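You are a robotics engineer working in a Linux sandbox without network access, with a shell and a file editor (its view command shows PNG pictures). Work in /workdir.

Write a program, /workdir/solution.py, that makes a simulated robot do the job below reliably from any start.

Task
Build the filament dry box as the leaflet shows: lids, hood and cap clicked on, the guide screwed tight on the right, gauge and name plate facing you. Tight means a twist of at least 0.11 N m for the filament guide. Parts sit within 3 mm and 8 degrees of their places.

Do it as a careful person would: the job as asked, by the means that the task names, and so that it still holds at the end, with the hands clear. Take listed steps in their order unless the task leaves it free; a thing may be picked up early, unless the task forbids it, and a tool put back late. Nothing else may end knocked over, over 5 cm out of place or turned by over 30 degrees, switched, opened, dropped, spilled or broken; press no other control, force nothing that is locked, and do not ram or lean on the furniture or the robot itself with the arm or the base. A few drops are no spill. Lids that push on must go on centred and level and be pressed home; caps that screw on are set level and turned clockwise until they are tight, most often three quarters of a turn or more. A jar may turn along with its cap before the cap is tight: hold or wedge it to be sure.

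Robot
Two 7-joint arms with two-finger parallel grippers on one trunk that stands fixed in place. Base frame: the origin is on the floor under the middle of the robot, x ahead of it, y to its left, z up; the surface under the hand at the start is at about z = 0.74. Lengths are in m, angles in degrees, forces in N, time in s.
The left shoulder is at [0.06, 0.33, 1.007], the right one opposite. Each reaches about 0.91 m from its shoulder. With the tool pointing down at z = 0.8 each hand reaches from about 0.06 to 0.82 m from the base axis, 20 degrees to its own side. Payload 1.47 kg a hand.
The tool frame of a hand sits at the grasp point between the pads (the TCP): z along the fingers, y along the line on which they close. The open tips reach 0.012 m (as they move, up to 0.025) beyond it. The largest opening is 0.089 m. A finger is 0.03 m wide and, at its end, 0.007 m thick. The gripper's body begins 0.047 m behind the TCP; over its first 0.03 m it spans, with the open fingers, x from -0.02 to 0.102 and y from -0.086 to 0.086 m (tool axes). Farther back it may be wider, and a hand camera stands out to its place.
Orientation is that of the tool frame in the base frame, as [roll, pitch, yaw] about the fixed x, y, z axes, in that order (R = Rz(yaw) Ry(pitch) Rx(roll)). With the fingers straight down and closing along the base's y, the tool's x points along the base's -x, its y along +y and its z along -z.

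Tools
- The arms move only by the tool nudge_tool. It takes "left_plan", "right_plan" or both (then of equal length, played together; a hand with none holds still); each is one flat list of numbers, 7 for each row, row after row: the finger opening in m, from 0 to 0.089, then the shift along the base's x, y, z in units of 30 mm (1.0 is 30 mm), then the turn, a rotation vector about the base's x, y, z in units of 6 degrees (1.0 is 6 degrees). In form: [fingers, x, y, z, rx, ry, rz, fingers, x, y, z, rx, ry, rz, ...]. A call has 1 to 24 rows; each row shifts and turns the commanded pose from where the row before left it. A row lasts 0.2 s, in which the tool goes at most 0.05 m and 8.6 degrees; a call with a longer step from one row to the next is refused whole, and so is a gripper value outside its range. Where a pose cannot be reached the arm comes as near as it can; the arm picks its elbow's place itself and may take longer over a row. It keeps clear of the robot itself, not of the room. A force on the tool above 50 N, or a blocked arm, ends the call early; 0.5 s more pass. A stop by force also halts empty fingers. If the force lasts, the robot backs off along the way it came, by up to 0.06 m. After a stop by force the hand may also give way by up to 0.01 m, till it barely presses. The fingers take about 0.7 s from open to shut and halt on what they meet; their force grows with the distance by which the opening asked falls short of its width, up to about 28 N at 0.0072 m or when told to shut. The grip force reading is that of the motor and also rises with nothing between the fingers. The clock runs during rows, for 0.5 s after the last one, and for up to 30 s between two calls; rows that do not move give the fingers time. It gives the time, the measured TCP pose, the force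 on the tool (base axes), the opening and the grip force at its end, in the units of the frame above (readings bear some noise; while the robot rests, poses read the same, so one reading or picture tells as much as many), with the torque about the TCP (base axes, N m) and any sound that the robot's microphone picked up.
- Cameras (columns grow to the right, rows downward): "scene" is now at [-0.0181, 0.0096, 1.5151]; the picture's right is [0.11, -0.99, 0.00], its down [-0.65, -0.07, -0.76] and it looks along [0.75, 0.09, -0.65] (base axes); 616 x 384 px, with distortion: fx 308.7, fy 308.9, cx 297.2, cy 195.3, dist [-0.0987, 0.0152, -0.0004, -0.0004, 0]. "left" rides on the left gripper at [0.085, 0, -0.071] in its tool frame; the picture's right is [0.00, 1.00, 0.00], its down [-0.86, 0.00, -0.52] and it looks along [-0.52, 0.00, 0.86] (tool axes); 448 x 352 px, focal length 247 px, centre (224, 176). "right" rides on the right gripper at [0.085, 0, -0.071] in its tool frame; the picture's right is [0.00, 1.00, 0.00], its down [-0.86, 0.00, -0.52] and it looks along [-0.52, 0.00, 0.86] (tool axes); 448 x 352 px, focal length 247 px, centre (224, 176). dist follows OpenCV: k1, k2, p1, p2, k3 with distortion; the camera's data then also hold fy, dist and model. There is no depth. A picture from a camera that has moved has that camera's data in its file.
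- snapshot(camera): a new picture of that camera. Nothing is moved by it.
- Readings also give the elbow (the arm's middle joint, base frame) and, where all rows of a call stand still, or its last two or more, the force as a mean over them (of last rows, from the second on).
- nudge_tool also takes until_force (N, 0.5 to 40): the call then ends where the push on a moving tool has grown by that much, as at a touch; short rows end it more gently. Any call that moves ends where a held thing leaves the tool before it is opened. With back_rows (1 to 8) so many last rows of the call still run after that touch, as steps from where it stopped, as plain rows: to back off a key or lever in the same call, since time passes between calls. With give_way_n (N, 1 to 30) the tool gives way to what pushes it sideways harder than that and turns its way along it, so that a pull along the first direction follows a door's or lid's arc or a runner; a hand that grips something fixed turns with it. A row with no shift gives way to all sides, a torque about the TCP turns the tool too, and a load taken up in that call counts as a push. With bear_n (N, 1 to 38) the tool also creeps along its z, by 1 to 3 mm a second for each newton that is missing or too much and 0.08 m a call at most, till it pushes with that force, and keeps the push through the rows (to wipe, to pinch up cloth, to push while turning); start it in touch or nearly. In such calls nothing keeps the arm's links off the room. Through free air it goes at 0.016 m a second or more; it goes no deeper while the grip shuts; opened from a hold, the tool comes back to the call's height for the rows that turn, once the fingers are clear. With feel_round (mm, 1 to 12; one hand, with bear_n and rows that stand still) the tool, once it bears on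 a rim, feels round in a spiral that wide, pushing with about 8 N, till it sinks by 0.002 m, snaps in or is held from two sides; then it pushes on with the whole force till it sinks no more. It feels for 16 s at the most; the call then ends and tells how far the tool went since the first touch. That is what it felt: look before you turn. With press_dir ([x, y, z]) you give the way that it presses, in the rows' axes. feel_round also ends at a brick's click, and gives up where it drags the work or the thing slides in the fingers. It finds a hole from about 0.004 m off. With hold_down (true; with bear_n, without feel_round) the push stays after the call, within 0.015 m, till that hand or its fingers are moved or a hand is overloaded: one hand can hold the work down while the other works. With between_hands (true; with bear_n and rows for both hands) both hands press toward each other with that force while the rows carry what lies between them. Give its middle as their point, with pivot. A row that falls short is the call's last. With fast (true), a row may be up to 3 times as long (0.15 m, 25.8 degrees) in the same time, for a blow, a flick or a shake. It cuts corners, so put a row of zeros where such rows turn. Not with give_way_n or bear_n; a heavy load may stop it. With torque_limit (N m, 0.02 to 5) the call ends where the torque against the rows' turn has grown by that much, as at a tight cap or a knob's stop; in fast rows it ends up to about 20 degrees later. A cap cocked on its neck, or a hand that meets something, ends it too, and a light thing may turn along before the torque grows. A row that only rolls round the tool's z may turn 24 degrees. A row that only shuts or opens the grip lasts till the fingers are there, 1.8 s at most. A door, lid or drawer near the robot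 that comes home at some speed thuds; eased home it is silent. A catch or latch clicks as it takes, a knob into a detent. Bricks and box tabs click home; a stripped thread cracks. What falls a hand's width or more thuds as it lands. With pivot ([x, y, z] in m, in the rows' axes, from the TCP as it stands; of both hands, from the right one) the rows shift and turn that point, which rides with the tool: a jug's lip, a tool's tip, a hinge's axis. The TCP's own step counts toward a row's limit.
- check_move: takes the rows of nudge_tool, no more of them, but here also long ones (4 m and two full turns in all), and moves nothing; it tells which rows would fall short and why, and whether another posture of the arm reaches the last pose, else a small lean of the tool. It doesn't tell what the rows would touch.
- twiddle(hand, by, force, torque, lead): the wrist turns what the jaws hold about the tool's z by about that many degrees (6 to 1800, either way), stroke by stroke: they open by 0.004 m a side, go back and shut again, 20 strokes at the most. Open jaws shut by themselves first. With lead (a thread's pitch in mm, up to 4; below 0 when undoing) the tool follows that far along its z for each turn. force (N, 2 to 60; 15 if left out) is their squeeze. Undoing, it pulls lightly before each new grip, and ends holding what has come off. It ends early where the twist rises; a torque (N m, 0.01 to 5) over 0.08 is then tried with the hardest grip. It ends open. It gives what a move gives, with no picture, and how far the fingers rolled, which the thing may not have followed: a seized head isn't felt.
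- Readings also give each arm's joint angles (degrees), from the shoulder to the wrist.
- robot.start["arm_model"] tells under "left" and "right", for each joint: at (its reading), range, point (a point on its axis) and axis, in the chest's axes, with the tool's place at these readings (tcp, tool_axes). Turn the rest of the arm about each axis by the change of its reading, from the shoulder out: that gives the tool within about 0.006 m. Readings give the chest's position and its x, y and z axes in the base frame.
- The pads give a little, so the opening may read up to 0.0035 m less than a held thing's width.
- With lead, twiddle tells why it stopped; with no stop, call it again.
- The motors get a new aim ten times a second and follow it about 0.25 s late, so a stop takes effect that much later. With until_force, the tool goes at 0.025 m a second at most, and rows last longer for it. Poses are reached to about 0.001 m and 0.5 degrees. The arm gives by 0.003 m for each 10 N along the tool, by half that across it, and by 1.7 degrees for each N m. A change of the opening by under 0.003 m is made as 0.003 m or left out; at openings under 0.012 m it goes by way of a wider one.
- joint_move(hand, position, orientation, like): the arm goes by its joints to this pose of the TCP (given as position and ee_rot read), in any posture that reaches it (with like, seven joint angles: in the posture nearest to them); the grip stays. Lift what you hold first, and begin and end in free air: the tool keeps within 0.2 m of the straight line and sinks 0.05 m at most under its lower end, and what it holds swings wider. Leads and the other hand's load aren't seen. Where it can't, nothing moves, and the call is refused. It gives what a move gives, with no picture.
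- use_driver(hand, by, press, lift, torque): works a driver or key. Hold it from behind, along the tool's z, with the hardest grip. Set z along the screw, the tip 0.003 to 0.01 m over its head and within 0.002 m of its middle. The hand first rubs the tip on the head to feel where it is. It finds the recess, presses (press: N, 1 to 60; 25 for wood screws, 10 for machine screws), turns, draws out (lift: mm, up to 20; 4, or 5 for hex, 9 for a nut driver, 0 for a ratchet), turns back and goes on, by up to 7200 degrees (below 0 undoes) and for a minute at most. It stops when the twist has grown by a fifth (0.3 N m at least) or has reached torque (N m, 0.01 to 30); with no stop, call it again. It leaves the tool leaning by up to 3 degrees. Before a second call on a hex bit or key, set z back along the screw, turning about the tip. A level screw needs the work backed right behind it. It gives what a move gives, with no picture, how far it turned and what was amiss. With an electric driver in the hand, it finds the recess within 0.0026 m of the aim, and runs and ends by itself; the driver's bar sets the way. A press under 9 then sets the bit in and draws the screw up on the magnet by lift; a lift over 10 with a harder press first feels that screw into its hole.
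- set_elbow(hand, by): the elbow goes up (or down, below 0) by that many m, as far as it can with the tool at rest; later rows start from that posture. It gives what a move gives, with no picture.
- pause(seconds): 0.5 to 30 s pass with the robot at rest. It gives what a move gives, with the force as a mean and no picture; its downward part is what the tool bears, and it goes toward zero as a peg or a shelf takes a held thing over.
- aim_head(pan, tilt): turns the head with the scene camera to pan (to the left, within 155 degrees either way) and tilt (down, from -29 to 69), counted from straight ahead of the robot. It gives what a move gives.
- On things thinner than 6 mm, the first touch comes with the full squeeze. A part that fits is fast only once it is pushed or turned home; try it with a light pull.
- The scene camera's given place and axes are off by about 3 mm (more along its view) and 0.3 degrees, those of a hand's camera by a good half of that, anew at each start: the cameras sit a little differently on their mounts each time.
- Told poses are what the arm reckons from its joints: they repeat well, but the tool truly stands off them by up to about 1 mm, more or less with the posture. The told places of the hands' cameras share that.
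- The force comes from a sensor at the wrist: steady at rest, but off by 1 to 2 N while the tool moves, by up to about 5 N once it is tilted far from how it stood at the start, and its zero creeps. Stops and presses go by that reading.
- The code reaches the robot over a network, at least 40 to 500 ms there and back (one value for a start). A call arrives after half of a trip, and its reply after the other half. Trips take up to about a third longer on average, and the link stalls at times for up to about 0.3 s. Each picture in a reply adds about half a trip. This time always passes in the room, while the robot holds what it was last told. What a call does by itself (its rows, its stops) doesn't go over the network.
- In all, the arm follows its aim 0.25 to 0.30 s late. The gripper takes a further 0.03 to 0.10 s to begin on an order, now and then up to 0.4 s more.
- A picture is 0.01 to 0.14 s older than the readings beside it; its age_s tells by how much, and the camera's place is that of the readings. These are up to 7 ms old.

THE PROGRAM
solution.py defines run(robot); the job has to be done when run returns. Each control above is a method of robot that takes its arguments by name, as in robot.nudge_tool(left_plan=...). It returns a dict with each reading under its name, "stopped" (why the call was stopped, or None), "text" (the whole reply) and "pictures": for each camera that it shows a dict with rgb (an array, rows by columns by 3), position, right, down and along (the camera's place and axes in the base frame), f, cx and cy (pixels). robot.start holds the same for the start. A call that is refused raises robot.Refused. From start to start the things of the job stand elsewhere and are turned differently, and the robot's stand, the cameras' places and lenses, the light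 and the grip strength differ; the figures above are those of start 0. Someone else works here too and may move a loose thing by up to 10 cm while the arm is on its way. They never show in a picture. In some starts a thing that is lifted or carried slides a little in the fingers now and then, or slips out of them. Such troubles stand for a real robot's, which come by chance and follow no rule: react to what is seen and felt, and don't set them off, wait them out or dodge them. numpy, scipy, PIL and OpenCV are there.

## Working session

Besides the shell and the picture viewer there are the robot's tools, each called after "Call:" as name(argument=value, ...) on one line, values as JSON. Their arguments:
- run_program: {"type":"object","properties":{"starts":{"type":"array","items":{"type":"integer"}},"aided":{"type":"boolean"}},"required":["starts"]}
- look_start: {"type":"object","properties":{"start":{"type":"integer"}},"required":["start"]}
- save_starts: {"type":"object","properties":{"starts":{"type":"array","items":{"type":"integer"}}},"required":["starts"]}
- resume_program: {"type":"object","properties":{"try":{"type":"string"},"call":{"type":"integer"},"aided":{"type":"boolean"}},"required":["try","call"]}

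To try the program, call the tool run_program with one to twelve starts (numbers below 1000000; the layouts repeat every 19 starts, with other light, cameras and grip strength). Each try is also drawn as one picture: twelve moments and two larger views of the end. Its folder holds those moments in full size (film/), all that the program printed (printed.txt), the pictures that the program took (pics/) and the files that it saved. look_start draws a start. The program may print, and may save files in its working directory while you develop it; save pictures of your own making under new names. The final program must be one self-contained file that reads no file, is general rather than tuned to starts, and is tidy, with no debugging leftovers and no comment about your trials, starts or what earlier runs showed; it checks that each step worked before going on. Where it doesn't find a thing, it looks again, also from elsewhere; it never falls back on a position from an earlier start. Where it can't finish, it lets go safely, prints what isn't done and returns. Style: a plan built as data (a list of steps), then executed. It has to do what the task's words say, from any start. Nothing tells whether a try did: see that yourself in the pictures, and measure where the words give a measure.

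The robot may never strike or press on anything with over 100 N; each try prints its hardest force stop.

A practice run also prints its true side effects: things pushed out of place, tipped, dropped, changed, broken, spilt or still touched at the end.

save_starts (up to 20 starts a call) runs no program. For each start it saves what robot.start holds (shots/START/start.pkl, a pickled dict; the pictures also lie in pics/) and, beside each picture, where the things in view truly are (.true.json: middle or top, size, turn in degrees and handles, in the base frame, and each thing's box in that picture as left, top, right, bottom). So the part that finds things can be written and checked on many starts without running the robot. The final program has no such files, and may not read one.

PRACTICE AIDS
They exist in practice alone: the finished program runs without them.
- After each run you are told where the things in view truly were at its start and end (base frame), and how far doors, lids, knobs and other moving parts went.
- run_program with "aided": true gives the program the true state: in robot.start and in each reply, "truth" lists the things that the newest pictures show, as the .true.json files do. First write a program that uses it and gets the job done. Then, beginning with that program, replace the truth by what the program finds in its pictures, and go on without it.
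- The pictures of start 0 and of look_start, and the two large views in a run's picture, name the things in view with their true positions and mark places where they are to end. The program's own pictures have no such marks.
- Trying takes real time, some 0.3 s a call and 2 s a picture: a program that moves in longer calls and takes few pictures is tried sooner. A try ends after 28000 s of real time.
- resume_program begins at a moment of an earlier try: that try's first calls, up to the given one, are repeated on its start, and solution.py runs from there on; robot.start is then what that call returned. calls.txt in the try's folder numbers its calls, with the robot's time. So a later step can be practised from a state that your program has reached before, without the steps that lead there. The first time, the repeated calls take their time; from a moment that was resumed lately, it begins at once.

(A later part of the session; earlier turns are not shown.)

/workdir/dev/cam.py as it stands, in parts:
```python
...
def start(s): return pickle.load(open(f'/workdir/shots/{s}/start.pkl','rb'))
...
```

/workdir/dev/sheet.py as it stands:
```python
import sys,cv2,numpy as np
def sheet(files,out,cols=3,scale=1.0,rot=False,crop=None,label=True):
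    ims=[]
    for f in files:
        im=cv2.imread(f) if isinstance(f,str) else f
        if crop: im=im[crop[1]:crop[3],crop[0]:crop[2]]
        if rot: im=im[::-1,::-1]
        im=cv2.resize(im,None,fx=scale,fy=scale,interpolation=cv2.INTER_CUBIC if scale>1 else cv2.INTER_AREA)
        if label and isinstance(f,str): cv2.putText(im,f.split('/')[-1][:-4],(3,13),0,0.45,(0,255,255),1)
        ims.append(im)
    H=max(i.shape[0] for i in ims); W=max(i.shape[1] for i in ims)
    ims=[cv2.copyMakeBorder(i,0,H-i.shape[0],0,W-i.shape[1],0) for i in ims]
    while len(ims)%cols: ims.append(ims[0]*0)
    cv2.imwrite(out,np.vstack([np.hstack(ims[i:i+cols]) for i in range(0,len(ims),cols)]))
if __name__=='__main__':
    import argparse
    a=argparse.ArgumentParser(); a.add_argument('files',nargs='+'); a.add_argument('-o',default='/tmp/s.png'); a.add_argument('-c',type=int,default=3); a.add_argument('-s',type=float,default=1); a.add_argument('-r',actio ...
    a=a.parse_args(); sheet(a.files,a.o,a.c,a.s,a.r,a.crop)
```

View /tmp/s.png

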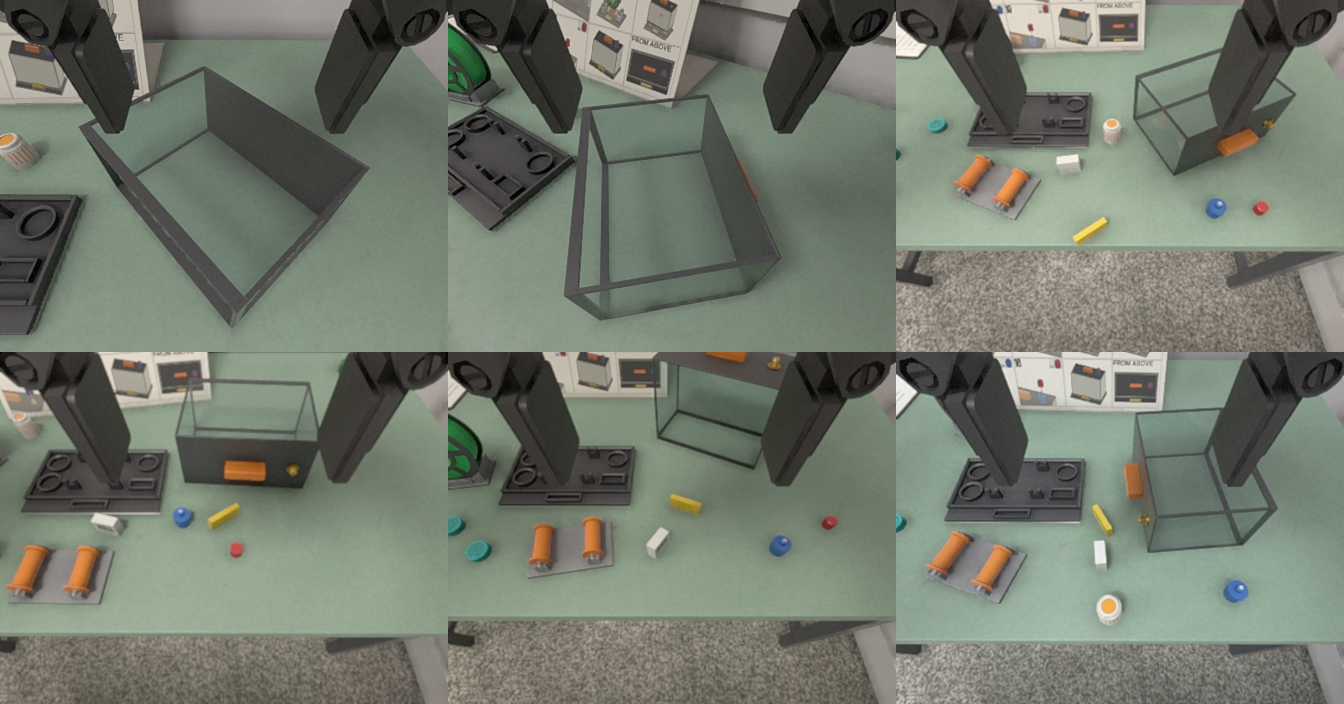

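View /tmp/s2.png

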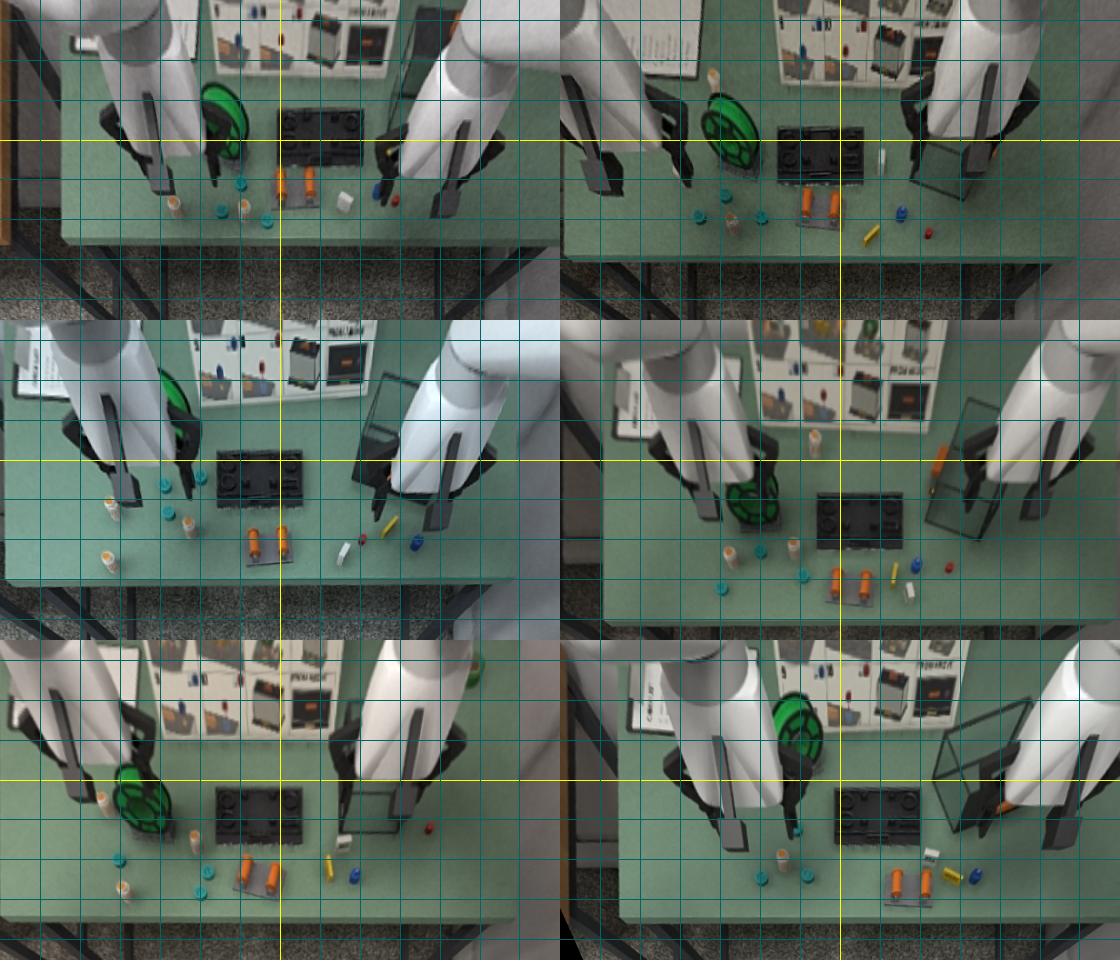

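```bash
cd /workdir && python3 - <<'EOF'
import sys; sys.path.insert(0,'/workdir/dev')
from cam import *
from scipy.spatial.transform import Rotation as Rot
np.set_printoptions(precision=2,suppress=True,linewidth=150)
N=np.array([[0,1,0],[-0.8554,0,-0.518],[-0.518,0,0.8554]])
for s in range(10):
    d=start(s)
    for h in ['left','right']:
        p=d['pictures'][h]; R=Rot.from_euler('xyz',d[h+'_ee_rot'],degrees=True).as_matrix(); t=np.array(d[h+'_position'])
        C=np.array([p['right'],p['down'],p['along']])@R
        print(s,h,(R.T@(p['position']-t))*1000,Rot.from_matrix(C.T@N).as_rotvec(degrees=True),p['f'],p['cx'],p['cy'],p['rgb'].shape,'dist' in p,d[h+'_finger_gap'])
    p=d['pictures']['scene']; print('   scene',p['f'],p['cx'],p['cy'],p['dist'],d['head pan, tilt'])
from sheet import sheet
ims=[]
for s in range(8):
    im=start(s)['pictures']['left']['rgb'][200:352,60:388,::-1]; ims.append((255*(im/255.)**0.5).astype(np.uint8))
sheet(ims,'/tmp/s.png',2,2)
# arm geometry
for s in (0,5):
  for h in ['left','right']:
    m=start(s)['arm_model'][h]; P=np.array(m['point']);A=np.array(m['axis'])
    print([round(float(np.linalg.norm(P[i+1]-P[i])),4) for i in range(6)],np.linalg.norm(np.array(m['tcp'])-P[6]),[round(float(A[i]@A[i+1]),4) for i in range(6)])
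EOF
```

```text
0 left [ 84.3   0.4 -70.2] [0.18 0.01 0.01] 246.8 224.0 176.0 (352, 448, 3) False 0.0887
0 right [ 85.6   0.3 -71.4] [ 0.19 -0.    0.04] 246.8 224.0 176.0 (352, 448, 3) False 0.0887
   scene 308.7 297.2 195.3 [-0.1   0.02 -0.   -0.    0.  ] [6.6, 40.9]
1 left [ 85.8   0.5 -70.4] [-0.05  0.05  0.11] 246.8 224.0 176.0 (352, 448, 3) False 0.0887
1 right [ 85.2   -0.82 -71.4 ] [-0.12  0.08  0.09] 246.8 224.0 176.0 (352, 448, 3) False 0.0887
   scene 305.5 297.2 195.3 [-0.1   0.02 -0.   -0.    0.  ] [1.2, 45.4]
2 left [ 85.02  -0.87 -69.75] [ 0.05  0.04 -0.05] 246.8 224.0 176.0 (352, 448, 3) False 0.0888
2 right [ 84.2   0.5 -71.7] [-0.01  0.09 -0.06] 246.8 224.0 176.0 (352, 448, 3) False 0.0888
   scene 319.7 297.2 195.3 [-0.1   0.02 -0.   -0.    0.  ] [13.5, 39.7]
3 left [ 85.6  -0.6 -70.3] [-0.01  0.09  0.06] 246.8 224.0 176.0 (352, 448, 3) False 0.0889
3 right [ 84.27  -0.25 -71.55] [0.03 0.12 0.  ] 246.8 224.0 176.0 (352, 448, 3) False 0.0889
   scene 314.6 297.2 195.3 [-0.1   0.02 -0.   -0.    0.  ] [2.4, 48.4]
4 left [ 85.    0.8 -70. ] [-0.03  0.16 -0.11] 246.8 224.0 176.0 (352, 448, 3) False 0.0887
4 right [ 85.8  -0.3 -71.3] [ 0.    0.18 -0.13] 246.8 224.0 176.0 (352, 448, 3) False 0.0887
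   scene 318.1 297.2 195.3 [-0.1   0.02 -0.   -0.    0.  ] [4.5, 48.2]
5 left [ 85.68  -0.32 -70.15] [-0.05  0.08  0.17] 246.8 224.0 176.0 (352, 448, 3) False 0.0889
5 right [ 84.35  -0.33 -72.  ] [0.   0.07 0.1 ] 246.8 224.0 176.0 (352, 448, 3) False 0.0889
   scene 288.0 297.2 195.3 [-0.1   0.02 -0.   -0.    0.  ] [11.5, 49.5]
6 left [ 84.2    0.05 -70.3 ] [0.06 0.07 0.  ] 246.8 224.0 176.0 (352, 448, 3) False 0.0888
6 right [ 85.4    0.33 -71.7 ] [ 0.09  0.09 -0.05] 246.8 224.0 176.0 (352, 448, 3) False 0.0888
   scene 302.9 297.2 195.3 [-0.1   0.02 -0.   -0.    0.  ] [-1.1, 49.5]
7 left [ 85.     0.45 -70.3 ] [0.06 0.03 0.09] 246.8 224.0 176.0 (352, 448, 3) False 0.0888
7 right [ 85.9   0.1 -71.3] [0.05 0.01 0.06] 246.8 224.0 176.0 (352, 448, 3) False 0.0888
   scene 315.0 297.2 195.3 [-0.1   0.02 -0.   -0.    0.  ] [9.5, 48.2]
8 left [ 84.68   0.75 -70.05] [-0.01  0.1  -0.05] 246.8 224.0 176.0 (352, 448, 3) False 0.0888
8 right [ 85.9  -0.1 -71.6] [ 0.03  0.05 -0.06] 246.8 224.0 176.0 (352, 448, 3) False 0.0888
   scene 300.9 297.2 195.3 [-0.1   0.02 -0.   -0.    0.  ] [8.6, 49.3]
9 left [ 85.5   0.8 -70. ] [-0.06  0.11  0.04] 246.8 224.0 176.0 (352, 448, 3) False 0.0889
9 right [ 85.6  -1.  -71.6] [-0.04  0.05  0.01] 246.8 224.0 176.0 (352, 448, 3) False 0.0889
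   scene 293.5 297.2 195.3 [-0.1   0.02 -0.   -0.    0.  ] [10.0, 49.3]
[0.0, 0.293, 0.0525, 0.3512, 0.0, 0.1233] 0.14980003337783337 [0.0, -0.0, 0.0, -0.0, 0.0, -0.0]
[0.0, 0.293, 0.0526, 0.3511, 0.0, 0.1232] 0.14980006675565935 [0.0, -0.0001, -0.0, -0.0001, -0.0001, 0.0]
[0.0, 0.293, 0.0525, 0.3512, 0.0, 0.1231] 0.14980016688909265 [0.0, -0.0, 0.0, -0.0, 0.0, -0.0]
[0.0, 0.293, 0.0525, 0.3511, 0.0, 0.1232] 0.14980113484216334 [0.0, 0.0, 0.0001, -0.0, 0.0001, -0.0001]
```

View /tmp/s.png

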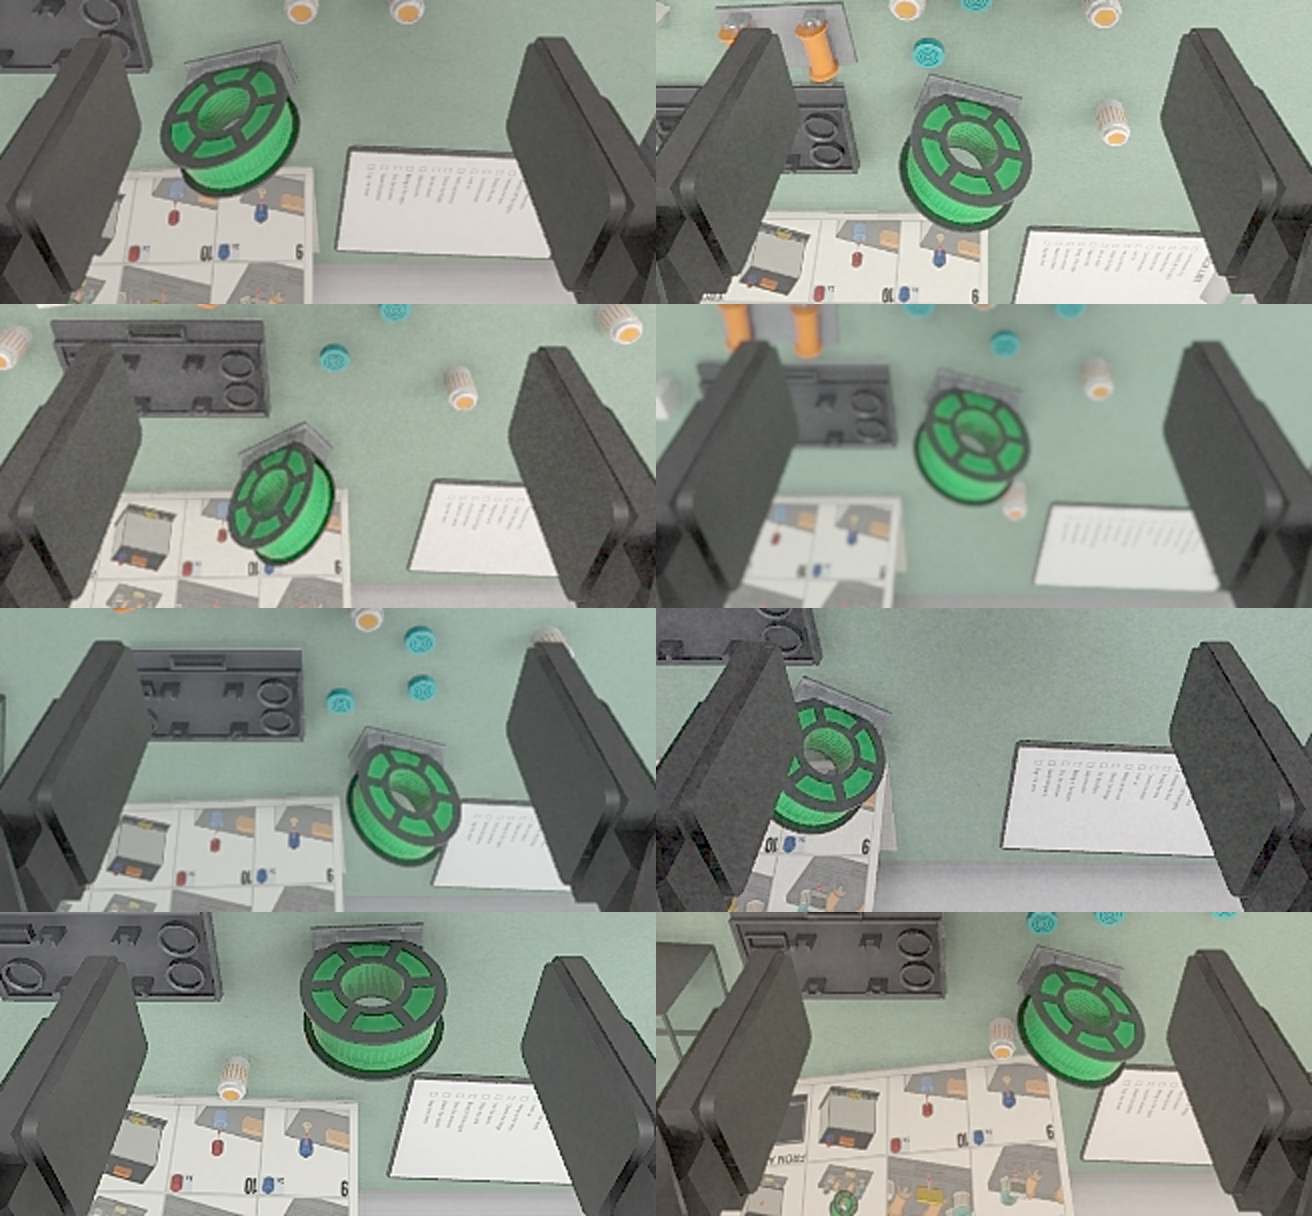

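```bash
mkdir -p /workdir/src && cd /workdir && cat > src/a_geom.py <<'EOF'
import itertools

import cv2
import numpy as np
from scipy import ndimage
from scipy.spatial.transform import Rotation

HANDS = ("left", "right")
X, Y, Z = np.eye(3)


class Trouble(Exception):
    """A step did not work out; the job looks again and tries once more."""


# ---------------------------------------------------------------- frames

def frame(p=(0, 0, 0), R=None):
    T = np.eye(4)
    T[:3, 3] = p
    if R is not None:
        T[:3, :3] = R
    return T


def turn(axis, degrees):
    return frame(R=Rotation.from_rotvec(np.asarray(axis, float) * np.radians(degrees)).as_matrix())


def shift(x=0.0, y=0.0, z=0.0):
    return frame((x, y, z))


def inverse(T):
    return frame(-T[:3, :3].T @ T[:3, 3], T[:3, :3].T)


def apply(T, points):
    return np.asarray(points, float) @ T[:3, :3].T + T[:3, 3]


def about(point, axis, degrees):
    return frame(point) @ turn(axis, degrees) @ frame(-np.asarray(point))


def unit(v):
    return v / (np.linalg.norm(v, axis=-1, keepdims=True) + 1e-12)


def angle_between(a, b):
    return float(np.degrees(np.arccos(np.clip(unit(a) @ unit(b), -1, 1))))


def heading(v):
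    return float(np.degrees(np.arctan2(v[1], v[0])))


def wrap(degrees, period=360.0):
    return (degrees + period / 2) % period - period / 2


def distance(A, B):
    return float(np.linalg.norm(A[:3, 3] - B[:3, 3]))


def twist_between(A, B):
    """Rotation vector, in degrees and base axes, that turns A into B."""
    return Rotation.from_matrix(B[:3, :3] @ A[:3, :3].T).as_rotvec(degrees=True)


def tool_axes(azimuth, lean):
    """Tool leaning `lean` from straight down toward `azimuth`, its camera on that side."""
    return turn(Z, azimuth) @ turn(Y, -lean) @ turn(X, 180)

EOF
cat > src/b_kin.py <<'EOF'

# ---------------------------------------------------------------- arm kinematics

class Kinematics:
    """Forward and inverse kinematics of one arm, for many postures at once (degrees)."""

    REST = np.array([20.0, 10.0, 0.0, 90.0, 0.0, 60.0, 0.0])
    STIFF = np.array([0.1, 0.1, 1.0, 0.0, 0.5, 0.0, 0.05])

    def __init__(self, start, hand):
        model = start["arm_model"][hand]
        chest = frame(start["chest position"], np.array(start["chest axes"]).T)
        self.zero = np.array(model["at"], float)
        self.low, self.high = np.array(model["range"], float).T
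        self.points = apply(chest, model["point"])
        self.axes = unit(np.array(model["axis"]) @ chest[:3, :3].T)
        self.tool = chest @ frame(model["tcp"], Rotation.from_matrix(np.array(model["tool_axes"]).T).as_matrix())
        self.shoulder = self.points[0]
        self.side = np.sign(self.shoulder[1])
        self.cross = np.array([np.cross(np.eye(3), a) for a in self.axes])

    def forward(self, q):
        """Tool frames, and each joint's point and axis."""
        q = np.atleast_2d(q)
        n = len(q)
        angle = np.radians(q - self.zero)
        R, t = np.tile(np.eye(3), (n, 1, 1)), np.zeros((n, 3))
        points, axes = np.empty((n, 7, 3)), np.empty((n, 7, 3))
        for j, K in enumerate(self.cross):
            points[:, j], axes[:, j] = R @ self.points[j] + t, R @ self.axes[j]
            a = angle[:, j, None, None]
            R = R @ (np.eye(3) + np.sin(a) * K + (1 - np.cos(a)) * (K @ K))
            t = points[:, j] - R @ self.points[j]
        T = np.tile(np.eye(4), (n, 1, 1))
        T[:, :3, :3], T[:, :3, 3] = R @ self.tool[:3, :3], R @ self.tool[:3, 3] + t
        return T, points, axes

    def _linearise(self, q, goals):
        T, points, axes = self.forward(q)
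        spin = Rotation.from_matrix(goals[:, :3, :3] @ T[:, :3, :3].transpose(0, 2, 1)).as_rotvec()
        error = np.concatenate([goals[:, :3, 3] - T[:, :3, 3], 0.3 * spin], axis=1)
        J = np.concatenate([np.cross(axes, T[:, None, :3, 3] - points), 0.3 * axes], axis=2)
        return error, J.transpose(0, 2, 1)

    def solve(self, goals, q, rounds=12, relax=0.0):
        """Damped least squares from the postures q; `relax` draws the elbow to its rest."""
        q = np.array(q, float)
        for k in range(rounds):
            error, J = self._linearise(q, goals)
            back = J.transpose(0, 2, 1) @ np.linalg.inv(J @ J.transpose(0, 2, 1) + 2e-4 * np.eye(6))
            wish = np.radians(self.REST - q) * self.STIFF * (relax if k < rounds - 6 else 0.0)
            step = wish + (back @ (error - (J @ wish[..., None])[..., 0])[..., None])[..., 0]
            step /= np.maximum(1.0, np.abs(step).max(axis=1, keepdims=True) / 0.5)
            q = np.clip(q + np.degrees(step), self.low + 4, self.high - 4)
        error, J = self._linearise(q, goals)
        ease = np.sqrt(np.abs(np.linalg.eigvalsh(J @ J.transpose(0, 2, 1))[:, 0]))
        return q, np.where(np.linalg.norm(error, axis=1) < 0.0008, ease, 0.0)

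    def postures(self, goals):
        """An elbow-up posture for each goal, and its ease (0 where out of reach)."""
        q = np.tile(self.REST, (len(goals), 1))
        out = goals[:, :3, 3] - 0.2 * goals[:, :3, 2] - self.shoulder
        q[:, 0] = -self.side * np.degrees(np.arctan2(out[:, 1], out[:, 0]))
        T = self.forward(q)[0]
        local = (T[:, :3, :3].transpose(0, 2, 1) @ goals[:, :3, :3])
        roll = np.degrees(np.arctan2(local[:, 1, 0] - local[:, 0, 1], local[:, 0, 0] + local[:, 1, 1]))
        q[:, 6] = np.clip(roll * np.sign(self.axes[6] @ self.tool[:3, 2]), -160, 160)
        return self.solve(goals, q, rounds=26, relax=0.4)

EOF
cat src/a_geom.py src/b_kin.py > /tmp/k.py && cat >> /tmp/k.py <<'EOF'
import sys,time; sys.path.insert(0,'/workdir/dev')
from cam import start
np.set_printoptions(precision=3,suppress=True,linewidth=150)
d=start(0)
for h in HANDS:
    K=Kinematics(d,h)
    print(K.forward(K.zero)[0][0,:3,3], K.forward(np.zeros(7))[0][0],K.forward(np.zeros(7))[1][0])
print(K.forward([36.8, 45.7, -14.4, 68.2, -16.2, 32.3, -139.0])[0][0])
for lean in (0,15,30,45,60):
    rs=np.arange(0.35,0.9,0.05)
    G=np.array([shift(0.06+r*np.cos(.4),-0.33+r*np.sin(.4),0.79)@tool_axes(0,lean) for r in rs])
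    t=time.time(); q,e=K.postures(G); print(lean,time.time()-t,e); 
    if lean==30: print(q.round(0))
G=np.tile(G,(100,1,1)); t=time.time(); K.postures(G); print(len(G),time.time()-t)
EOF
python3 /tmp/k.py
```

```text
[0.441 0.285 1.045] [[-1.     0.    -0.    -0.041]
 [-0.    -1.     0.     0.33 ]
 [-0.     0.     1.     1.889]
 [ 0.     0.     0.     1.   ]] [[ 0.06   0.33   1.007]
 [ 0.06   0.33   1.007]
 [ 0.06   0.33   1.3  ]
 [ 0.112  0.33   1.3  ]
 [ 0.035  0.33   1.642]
 [ 0.035  0.33   1.642]
 [-0.041  0.33   1.74 ]]
[ 0.446 -0.122  1.037] [[-1.    -0.     0.    -0.041]
 [ 0.    -1.    -0.    -0.33 ]
 [ 0.    -0.     1.     1.889]
 [ 0.     0.     0.     1.   ]] [[ 0.06  -0.33   1.007]
 [ 0.06  -0.33   1.007]
 [ 0.06  -0.33   1.3  ]
 [ 0.112 -0.33   1.3  ]
 [ 0.035 -0.33   1.642]
 [ 0.035 -0.33   1.642]
 [-0.041 -0.33   1.739]]
[[-0.763  0.     0.646  0.781]
 [ 0.     1.     0.     0.001]
 [-0.646  0.    -0.763  0.963]
 [ 0.     0.     0.     1.   ]]
0 0.008250713348388672 [0.095 0.101 0.113 0.127 0.117 0.104 0.085 0.052 0.    0.    0.   ]
15 0.008370637893676758 [0.036 0.043 0.054 0.07  0.088 0.106 0.108 0.092 0.061 0.    0.   ]
30 0.008295059204101562 [0.035 0.038 0.038 0.034 0.065 0.073 0.084 0.095 0.093 0.062 0.   ]
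[[ -54.  -21.   84.  173.  -17.  -17.   51.]
 [  15.    4.    3.  150. -105.    9.  121.]
 [  20.   11.   -2.  142.  -96.    9.  113.]
 [  31.   17.  -12.  134.  -83.    6.  101.]
 [  59.   27.  -35.  133.  -15.   -2.   46.]
 [  49.   32.  -27.  122.  -14.    2.   44.]
 [  42.   38.  -20.  110.  -15.    8.   43.]
 [  36.   44.  -15.   96.  -14.   14.   41.]
 [  33.   53.  -11.   79.  -13.   22.   39.]
 [  29.   65.   -8.   56.  -11.   32.   36.]
 [  26.   93.   -8.    4.   -6.   55.   30.]]
45 0.008394956588745117 [0.059 0.071 0.07  0.069 0.066 0.082 0.089 0.097 0.096 0.084 0.04 ]
60 0.008249282836914062 [0.066 0.102 0.105 0.104 0.101 0.096 0.077 0.073 0.081 0.092 0.062]
1100 0.16443777084350586
```

```bash
cd /workdir && cat > dev/base1.py <<'EOF'
import pickle
np.set_printoptions(precision=2,suppress=True,linewidth=170)
CAM=np.array([0.085,0,-0.071]); AL=np.array([-0.518,0,0.8554])
class Bot:
    def __init__(s,robot):
        s.r=robot; s.last=robot.start; s.gap={'left':0.089,'right':0.089}
        s.K={h:Kinematics(robot.start,h) for h in HANDS} if 'arm_model' in robot.start else None
    def pose(s,h):
        return frame(s.last[h+'_position'],Rotation.from_euler('xyz',s.last[h+'_ee_rot'],degrees=True).as_matrix())
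    def rep(s,h,T,tag):
        P=s.pose(h); L=s.last
        print(tag,h,'t',L['time_s'],'p',P[:3,3]*1000,'err',(P[:3,3]-T[:3,3])*1000,twist_between(T,P),'F',L[h+'_force'],'M',L[h+'_torque'],'g',L[h+'_finger_gap'],L[h+'_finger_force'],L['stopped'] or '',{k:v for k,v in L.items() if k not in s.r.start and 'allow' not in k} or '')
    def jm(s,h,T):
        q,e=s.K[h].postures(T[None])
        if e[0]==0: print('UNREACH',T[:3,3]); return False
        try: s.last=s.r.joint_move(hand=h,position=T[:3,3].tolist(),orientation=Rotation.from_matrix(T[:3,:3]).as_euler('xyz',degrees=True).tolist(),like=q[0].tolist())
        except s.r.Refused as x: print('REFUSED',x); return False
        s.rep(h,T,'jm'); print('    dq',np.array(s.last[h+'_joint angles'])-q[0]); return True
    def rel(s,h,d=(0,0,0),rv=(0,0,0),gap=None,step=0.04,tail=0,**kw):
        if gap is not None: s.gap[h]=gap
        d=np.array(d,float); rv=np.array(rv,float); T=s.pose(h); T=frame(T[:3,3]+d,Rotation.from_rotvec(rv,degrees=True).as_matrix()@T[:3,:3])
        n=int(max(1,np.ceil(np.linalg.norm(d)/step),np.ceil(np.linalg.norm(rv)/7)))
        row=[s.gap[h]]+list(d/n/0.03)+list(rv/n/6)
        s.last=s.r.nudge_tool(**{h+'_plan':[float(x) for x in row*n+[s.gap[h],0,0,0,0,0,0]*tail]},**kw)
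        s.rep(h,T,'rel'); return s.last
    def go(s,h,T,**kw):
        P=s.pose(h); return s.rel(h,T[:3,3]-P[:3,3],twist_between(P,T),**kw)
    def snap(s,c,name):
        r=s.r.snapshot(camera=c); p=r['pictures'][c]
        pickle.dump((p,{k:v for k,v in r.items() if k!='pictures'}),open(name+'.pkl','wb'))
        cv2.imwrite(name+'.png',p['rgb'][:,:,::-1]); return p
    def view(s,h,name,c,az,lean,d,safe=0.98):
        A=tool_axes(az,lean); T=frame(np.array(c)-A[:3,:3]@(CAM+AL*d),A[:3,:3])
        P=s.pose(h)
        if P[2,3]<safe-.01: s.rel(h,(0,0,safe-P[2,3]))
        U=T.copy(); U[2,3]=max(safe,T[2,3])
        if not s.jm(h,U): return
        s.go(h,T,tail=3); s.snap(h,name)
EOF
cat src/a_geom.py src/b_kin.py dev/base1.py > solution.py && cat >> solution.py <<'EOF'
def run(robot):
    b=Bot(robot)
    T={}
    for t in robot.start['truth']: T.setdefault(t['name'],[]).append(t)
    b.jm('left',shift(0.45,0.55,1.05)@tool_axes(10,10))
    b.jm('right',shift(0.5,-0.3,1.05)@tool_axes(0,31))
    b.rel('right'); b.rel('right',tail=3); b.rel('right',(0.0005,0,0),tail=2); b.rel('right',(0.0005,0,0),tail=2); b.rel('right',(-0.0005,0,0),tail=2);b.rel('right',(0.1,0.1,0)); b.rel('right',tail=2); b.rel('right',tail=2)
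    for i,(x,y) in enumerate([(0.67,0),(0.67,-0.06),(0.67,0.06),(0.62,0.0),(0.72,0)]):
        b.view('right',f'foot{i}',(x,y,0.75),0,31,0.17 if i in (0,4) else 0.145,safe=0.85 if i else 0.98)
    b.view('right','foot5',(0.65,0,0.75),0,80,0.2,safe=0.9)
    b.view('right','foot6',(0.65,0,0.75),90,60,0.22,safe=1.0)
    b.view('right','rol0',(0.476,0.097,0.76),0,31,0.14)
    b.view('right','guide0',(0.49,-0.267,0.755),70,75,0.14)
    b.view('right','guide1',(0.49,-0.267,0.755),0,31,0.14)
    b.view('right','hood0',(0.72,-0.27,0.79),0,31,0.25,safe=1.0)
    b.view('right','hood1',(0.77,-0.33,0.79),0,31,0.2,safe=0.92)
    b.rel('right',(-0.1,0,0.1))
    # finger pictures over bare table
    b.jm('right',shift(0.55,-0.48,0.95)@tool_axes(0,31))
    for g in (0.089,0.07,0.05,0.03,0.015,0.0):
        b.rel('right',gap=g,tail=3); b.snap('right',f'fing{int(g*1000)}')
    b.jm('right',shift(0.55,-0.48,0.85)@tool_axes(0,0))
    b.rel('right',(0,0,-0.07))
    b.rel('right',(0,0,-0.03),step=0.003,until_force=4); b.rel('right',tail=3); b.rel('right',(0,0,0.02),tail=2)
    b.rel('right',gap=0.03,tail=3)
    b.rel('right',(0,0,-0.03),step=0.003,until_force=4); b.rel('right',tail=3); b.rel('right',(0,0,0.02),tail=2)
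    b.rel('right',rv=(0,-30,0),tail=2)
    b.rel('right',(0,0,-0.03),step=0.003,until_force=4); b.rel('right',tail=3); b.rel('right',(0,0,0.02),tail=2)
    b.rel('right',gap=0.089,tail=3)
    b.rel('right',(0,0,-0.04),step=0.003,until_force=4); b.rel('right',tail=3); b.rel('right',(0,0,0.2),tail=2,gap=0.0)
    b.jm('right',shift(0.66,0,0.97)@tool_axes(0,0))
    b.rel('right',(0,0,-0.17))
    b.rel('right',(0,0,-0.04),step=0.003,until_force=4); b.rel('right',tail=3); b.rel('right',(0,0,0.1),tail=2)
    b.rel('right',(-0.1,-0.06,0)); b.rel('right',(0,0,0.767-b.pose('right')[2,3]),tail=2)
    b.rel('right',(0.012,0,0),step=0.002,until_force=8); b.rel('right',tail=3); b.rel('right',(-0.01,0,0.1),tail=2)
    b.rel('right',(0,0,0.1),gap=0.089)
    b.jm('right',shift(0.45,-0.55,1.05)@tool_axes(-10,10))
    b.view('left','spool0',(0.73,0.197,0.80),0,31,0.22)
    b.view('left','spool1',(0.73,0.197,0.79),16,85,0.22)
    b.view('left','pot0',(0.621,0.355,0.76),0,85,0.14)
    b.view('left','pot1',(0.621,0.355,0.76),0,31,0.15)
    b.view('left','rol1',(0.476,0.097,0.76),-90,70,0.16)
    b.snap('scene','scene')
EOF
```

```text
(no output)
```

Call:
run_program(starts=[0], aided=true)

```text
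start 0: the program ran to its end; ended at 182 s after 116 calls; force stops 2, the hardest at 78 N; side effects: none; picture: runs/005_start0/film.png
truly, at the start (base frame, m): spool roller middle [0.478, 0.131, 0.763], turned -95.0 degrees; spool roller middle [0.473, 0.061, 0.763], turned -95.0 degrees; silica gel pot middle [0.621, 0.263, 0.76], turned 141.0 degrees; silica gel pot middle [0.621, 0.355, 0.76], turned 167.0 degrees; silica gel pot middle [0.776, -0.012, 0.76], turned 50.0 degrees; humidity gauge middle [0.479, -0.017, 0.756], turned 158.0 degrees; name plate middle [0.471, -0.158, 0.752], turned 4.0 degrees; sample spool middle [0.73, 0.197, 0.806], turned -74.0 degrees; gel pot lid middle [0.514, 0.253, 0.745], turned -49.0 degrees; gel pot lid middle [0.514, 0.312, 0.745], turned -88.0 degrees; gel pot lid middle [0.484, 0.386, 0.745], turned -168.0 degrees; clear hood middle [0.72, -0.271, 0.789], turned 43.0 degrees; filament guide middle [0.47, -0.269, 0.755], turned -162.0 degrees; dust cap middle [0.521, -0.264, 0.748], turned -90.0 degrees; roller holder middle [0.476, 0.097, 0.751], turned -95.0 degrees; dry box foot middle [0.65, 0.0, 0.756], turned -90.0 degrees
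truly, at the end (base frame, m): spool roller middle [0.478, 0.131, 0.763], turned -95.0 degrees; spool roller middle [0.473, 0.061, 0.763], turned -95.0 degrees; silica gel pot middle [0.621, 0.263, 0.76], turned 141.0 degrees; silica gel pot middle [0.621, 0.355, 0.76], turned 167.0 degrees; silica gel pot middle [0.776, -0.012, 0.76], turned 50.0 degrees; humidity gauge middle [0.476, -0.012, 0.756], turned 156.0 degrees; name plate middle [0.471, -0.158, 0.752], turned 4.0 degrees; sample spool middle [0.73, 0.197, 0.806], turned -74.0 degrees; gel pot lid middle [0.484, 0.386, 0.745], turned -168.0 degrees; clear hood middle [0.72, -0.271, 0.789], turned 43.0 degrees; filament guide middle [0.47, -0.269, 0.755], turned -162.0 degrees; dust cap middle [0.521, -0.264, 0.748], turned -90.0 degrees; roller holder middle [0.476, 0.097, 0.751], turned -95.0 degrees; dry box foot middle [0.652, 0.0, 0.756], turned -89.0 degrees; spool holder middle [0.73, 0.197, 0.753], turned -74.0 degrees
.0  {'left_mean force': [0.14, -0.09, 0.32], 'right_mean force': [-0.28, 0.09, -0.13], 'stops so far': '1, the hardest at 78 N'}
rel left t 159.8 p [693.8 198.2 979.5] err [-0.4  0.7 -0.5] [ 0.09  0.1  -0.05] F [0.2, 0.0, 0.2] M [0.01, 0.07, 0.01] g 0.0887 0.1  {'stops so far': '1, the hardest at 78 N'}
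REFUSED it found no way there; nothing moved
jm left t 164.8 p [571.5 355.9 980.5] err [0.16 0.9  0.5 ] [ 0.11  0.1  -0.2 ] F [-0.5, 0.4, 0.8] M [0.0, 0.12, -0.01] g 0.0887 0.0  {'stops so far': '1, the hardest at 78 N'}
    dq [-72.27  57.87  87.85   0.74   8.84   2.48 -80.52]
rel left t 166.8 p [571.8 353.7 784.6] err [ 0.46 -1.3  32.78] [-0.21  2.    0.21] F [-1.5, 1.7, 4.2] M [0.12, 0.48, -0.1] g 0.0887 0.1 stopped in row 8 (left hand): the force on the tool passed its limit at 66 N (the readings are from after the stop); the commanded pose is now the measured one {'left_mean force': [-10.66, 4.76, 56.99], 'right_mean force': [-0.41, -0.04, -0.02], 'stops so far': '2, the hardest at 78 N', 'stopped in row 8 (left hand)': 'the force on the tool passed its limit at 66 N (the readings are from after the stop); the commanded pose is now the measured one'}
rel left t 168.5 p [572.5 353.3 981.9] err [ 0.7 -0.4  1.9] [ 0.06 -1.3  -0.1 ] F [-0.2, 0.5, 0.8] M [0.0, 0.1, -0.02] g 0.0887 0.1  {'stops so far': '2, the hardest at 78 N'}
jm left t 171.8 p [585.4 355.2 980.7] err [0.17 0.2  0.7 ] [-0.17 -0.1   0.2 ] F [0.3, -0.1, 0.5] M [0.02, 0.09, 0.0] g 0.0887 0.1  {'stops so far': '2, the hardest at 78 N'}
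    dq [-0.7  -0.01  0.65 -0.    0.33  0.05 -0.06]
rel left t 174.0 p [585.5 354.5 804.5] err [ 0.27 -0.5  -0.86] [ 0.34  0.2  -0.29] F [0.0, 0.0, 0.4] M [0.0, 0.04, 0.0] g 0.0887 0.1  {'left_mean force': [-0.02, 0.06, 0.31], 'right_mean force': [-0.34, 0.09, 0.0], 'stops so far': '2, the hardest at 78 N'}
rel left t 175.9 p [585.2 355.2 980.5] err [-0.3  0.7  0.5] [-0.  -0.1  0. ] F [-0.3, 0.2, 0.7] M [-0.01, 0.02, -0.02] g 0.0887 0.2  {'stops so far': '2, the hardest at 78 N'}
jm left t 179.2 p [476.6 159.9 980.1] err [0.6  0.28 0.1 ] [-0.1   0.03  0.11] F [-0.5, 0.9, 0.3] M [0.02, -0.03, 0.14] g 0.0887 0.0  {'stops so far': '2, the hardest at 78 N'}
    dq [ 6.56  0.12 -6.68 -0.09  0.28  0.35 -0.04]
rel left t 181.4 p [475.4 158.9 780.6] err [-0.6  -0.72  0.07] [-0.    0.03 -0.09] F [-0.8, 0.8, 0.3] M [0.02, -0.05, 0.19] g 0.0887 0.1  {'left_mean force': [-0.45, 0.69, -0.08], 'right_mean force': [-0.23, 0.09, -0.14], 'stops so far': '2, the hardest at 78 N'}
```

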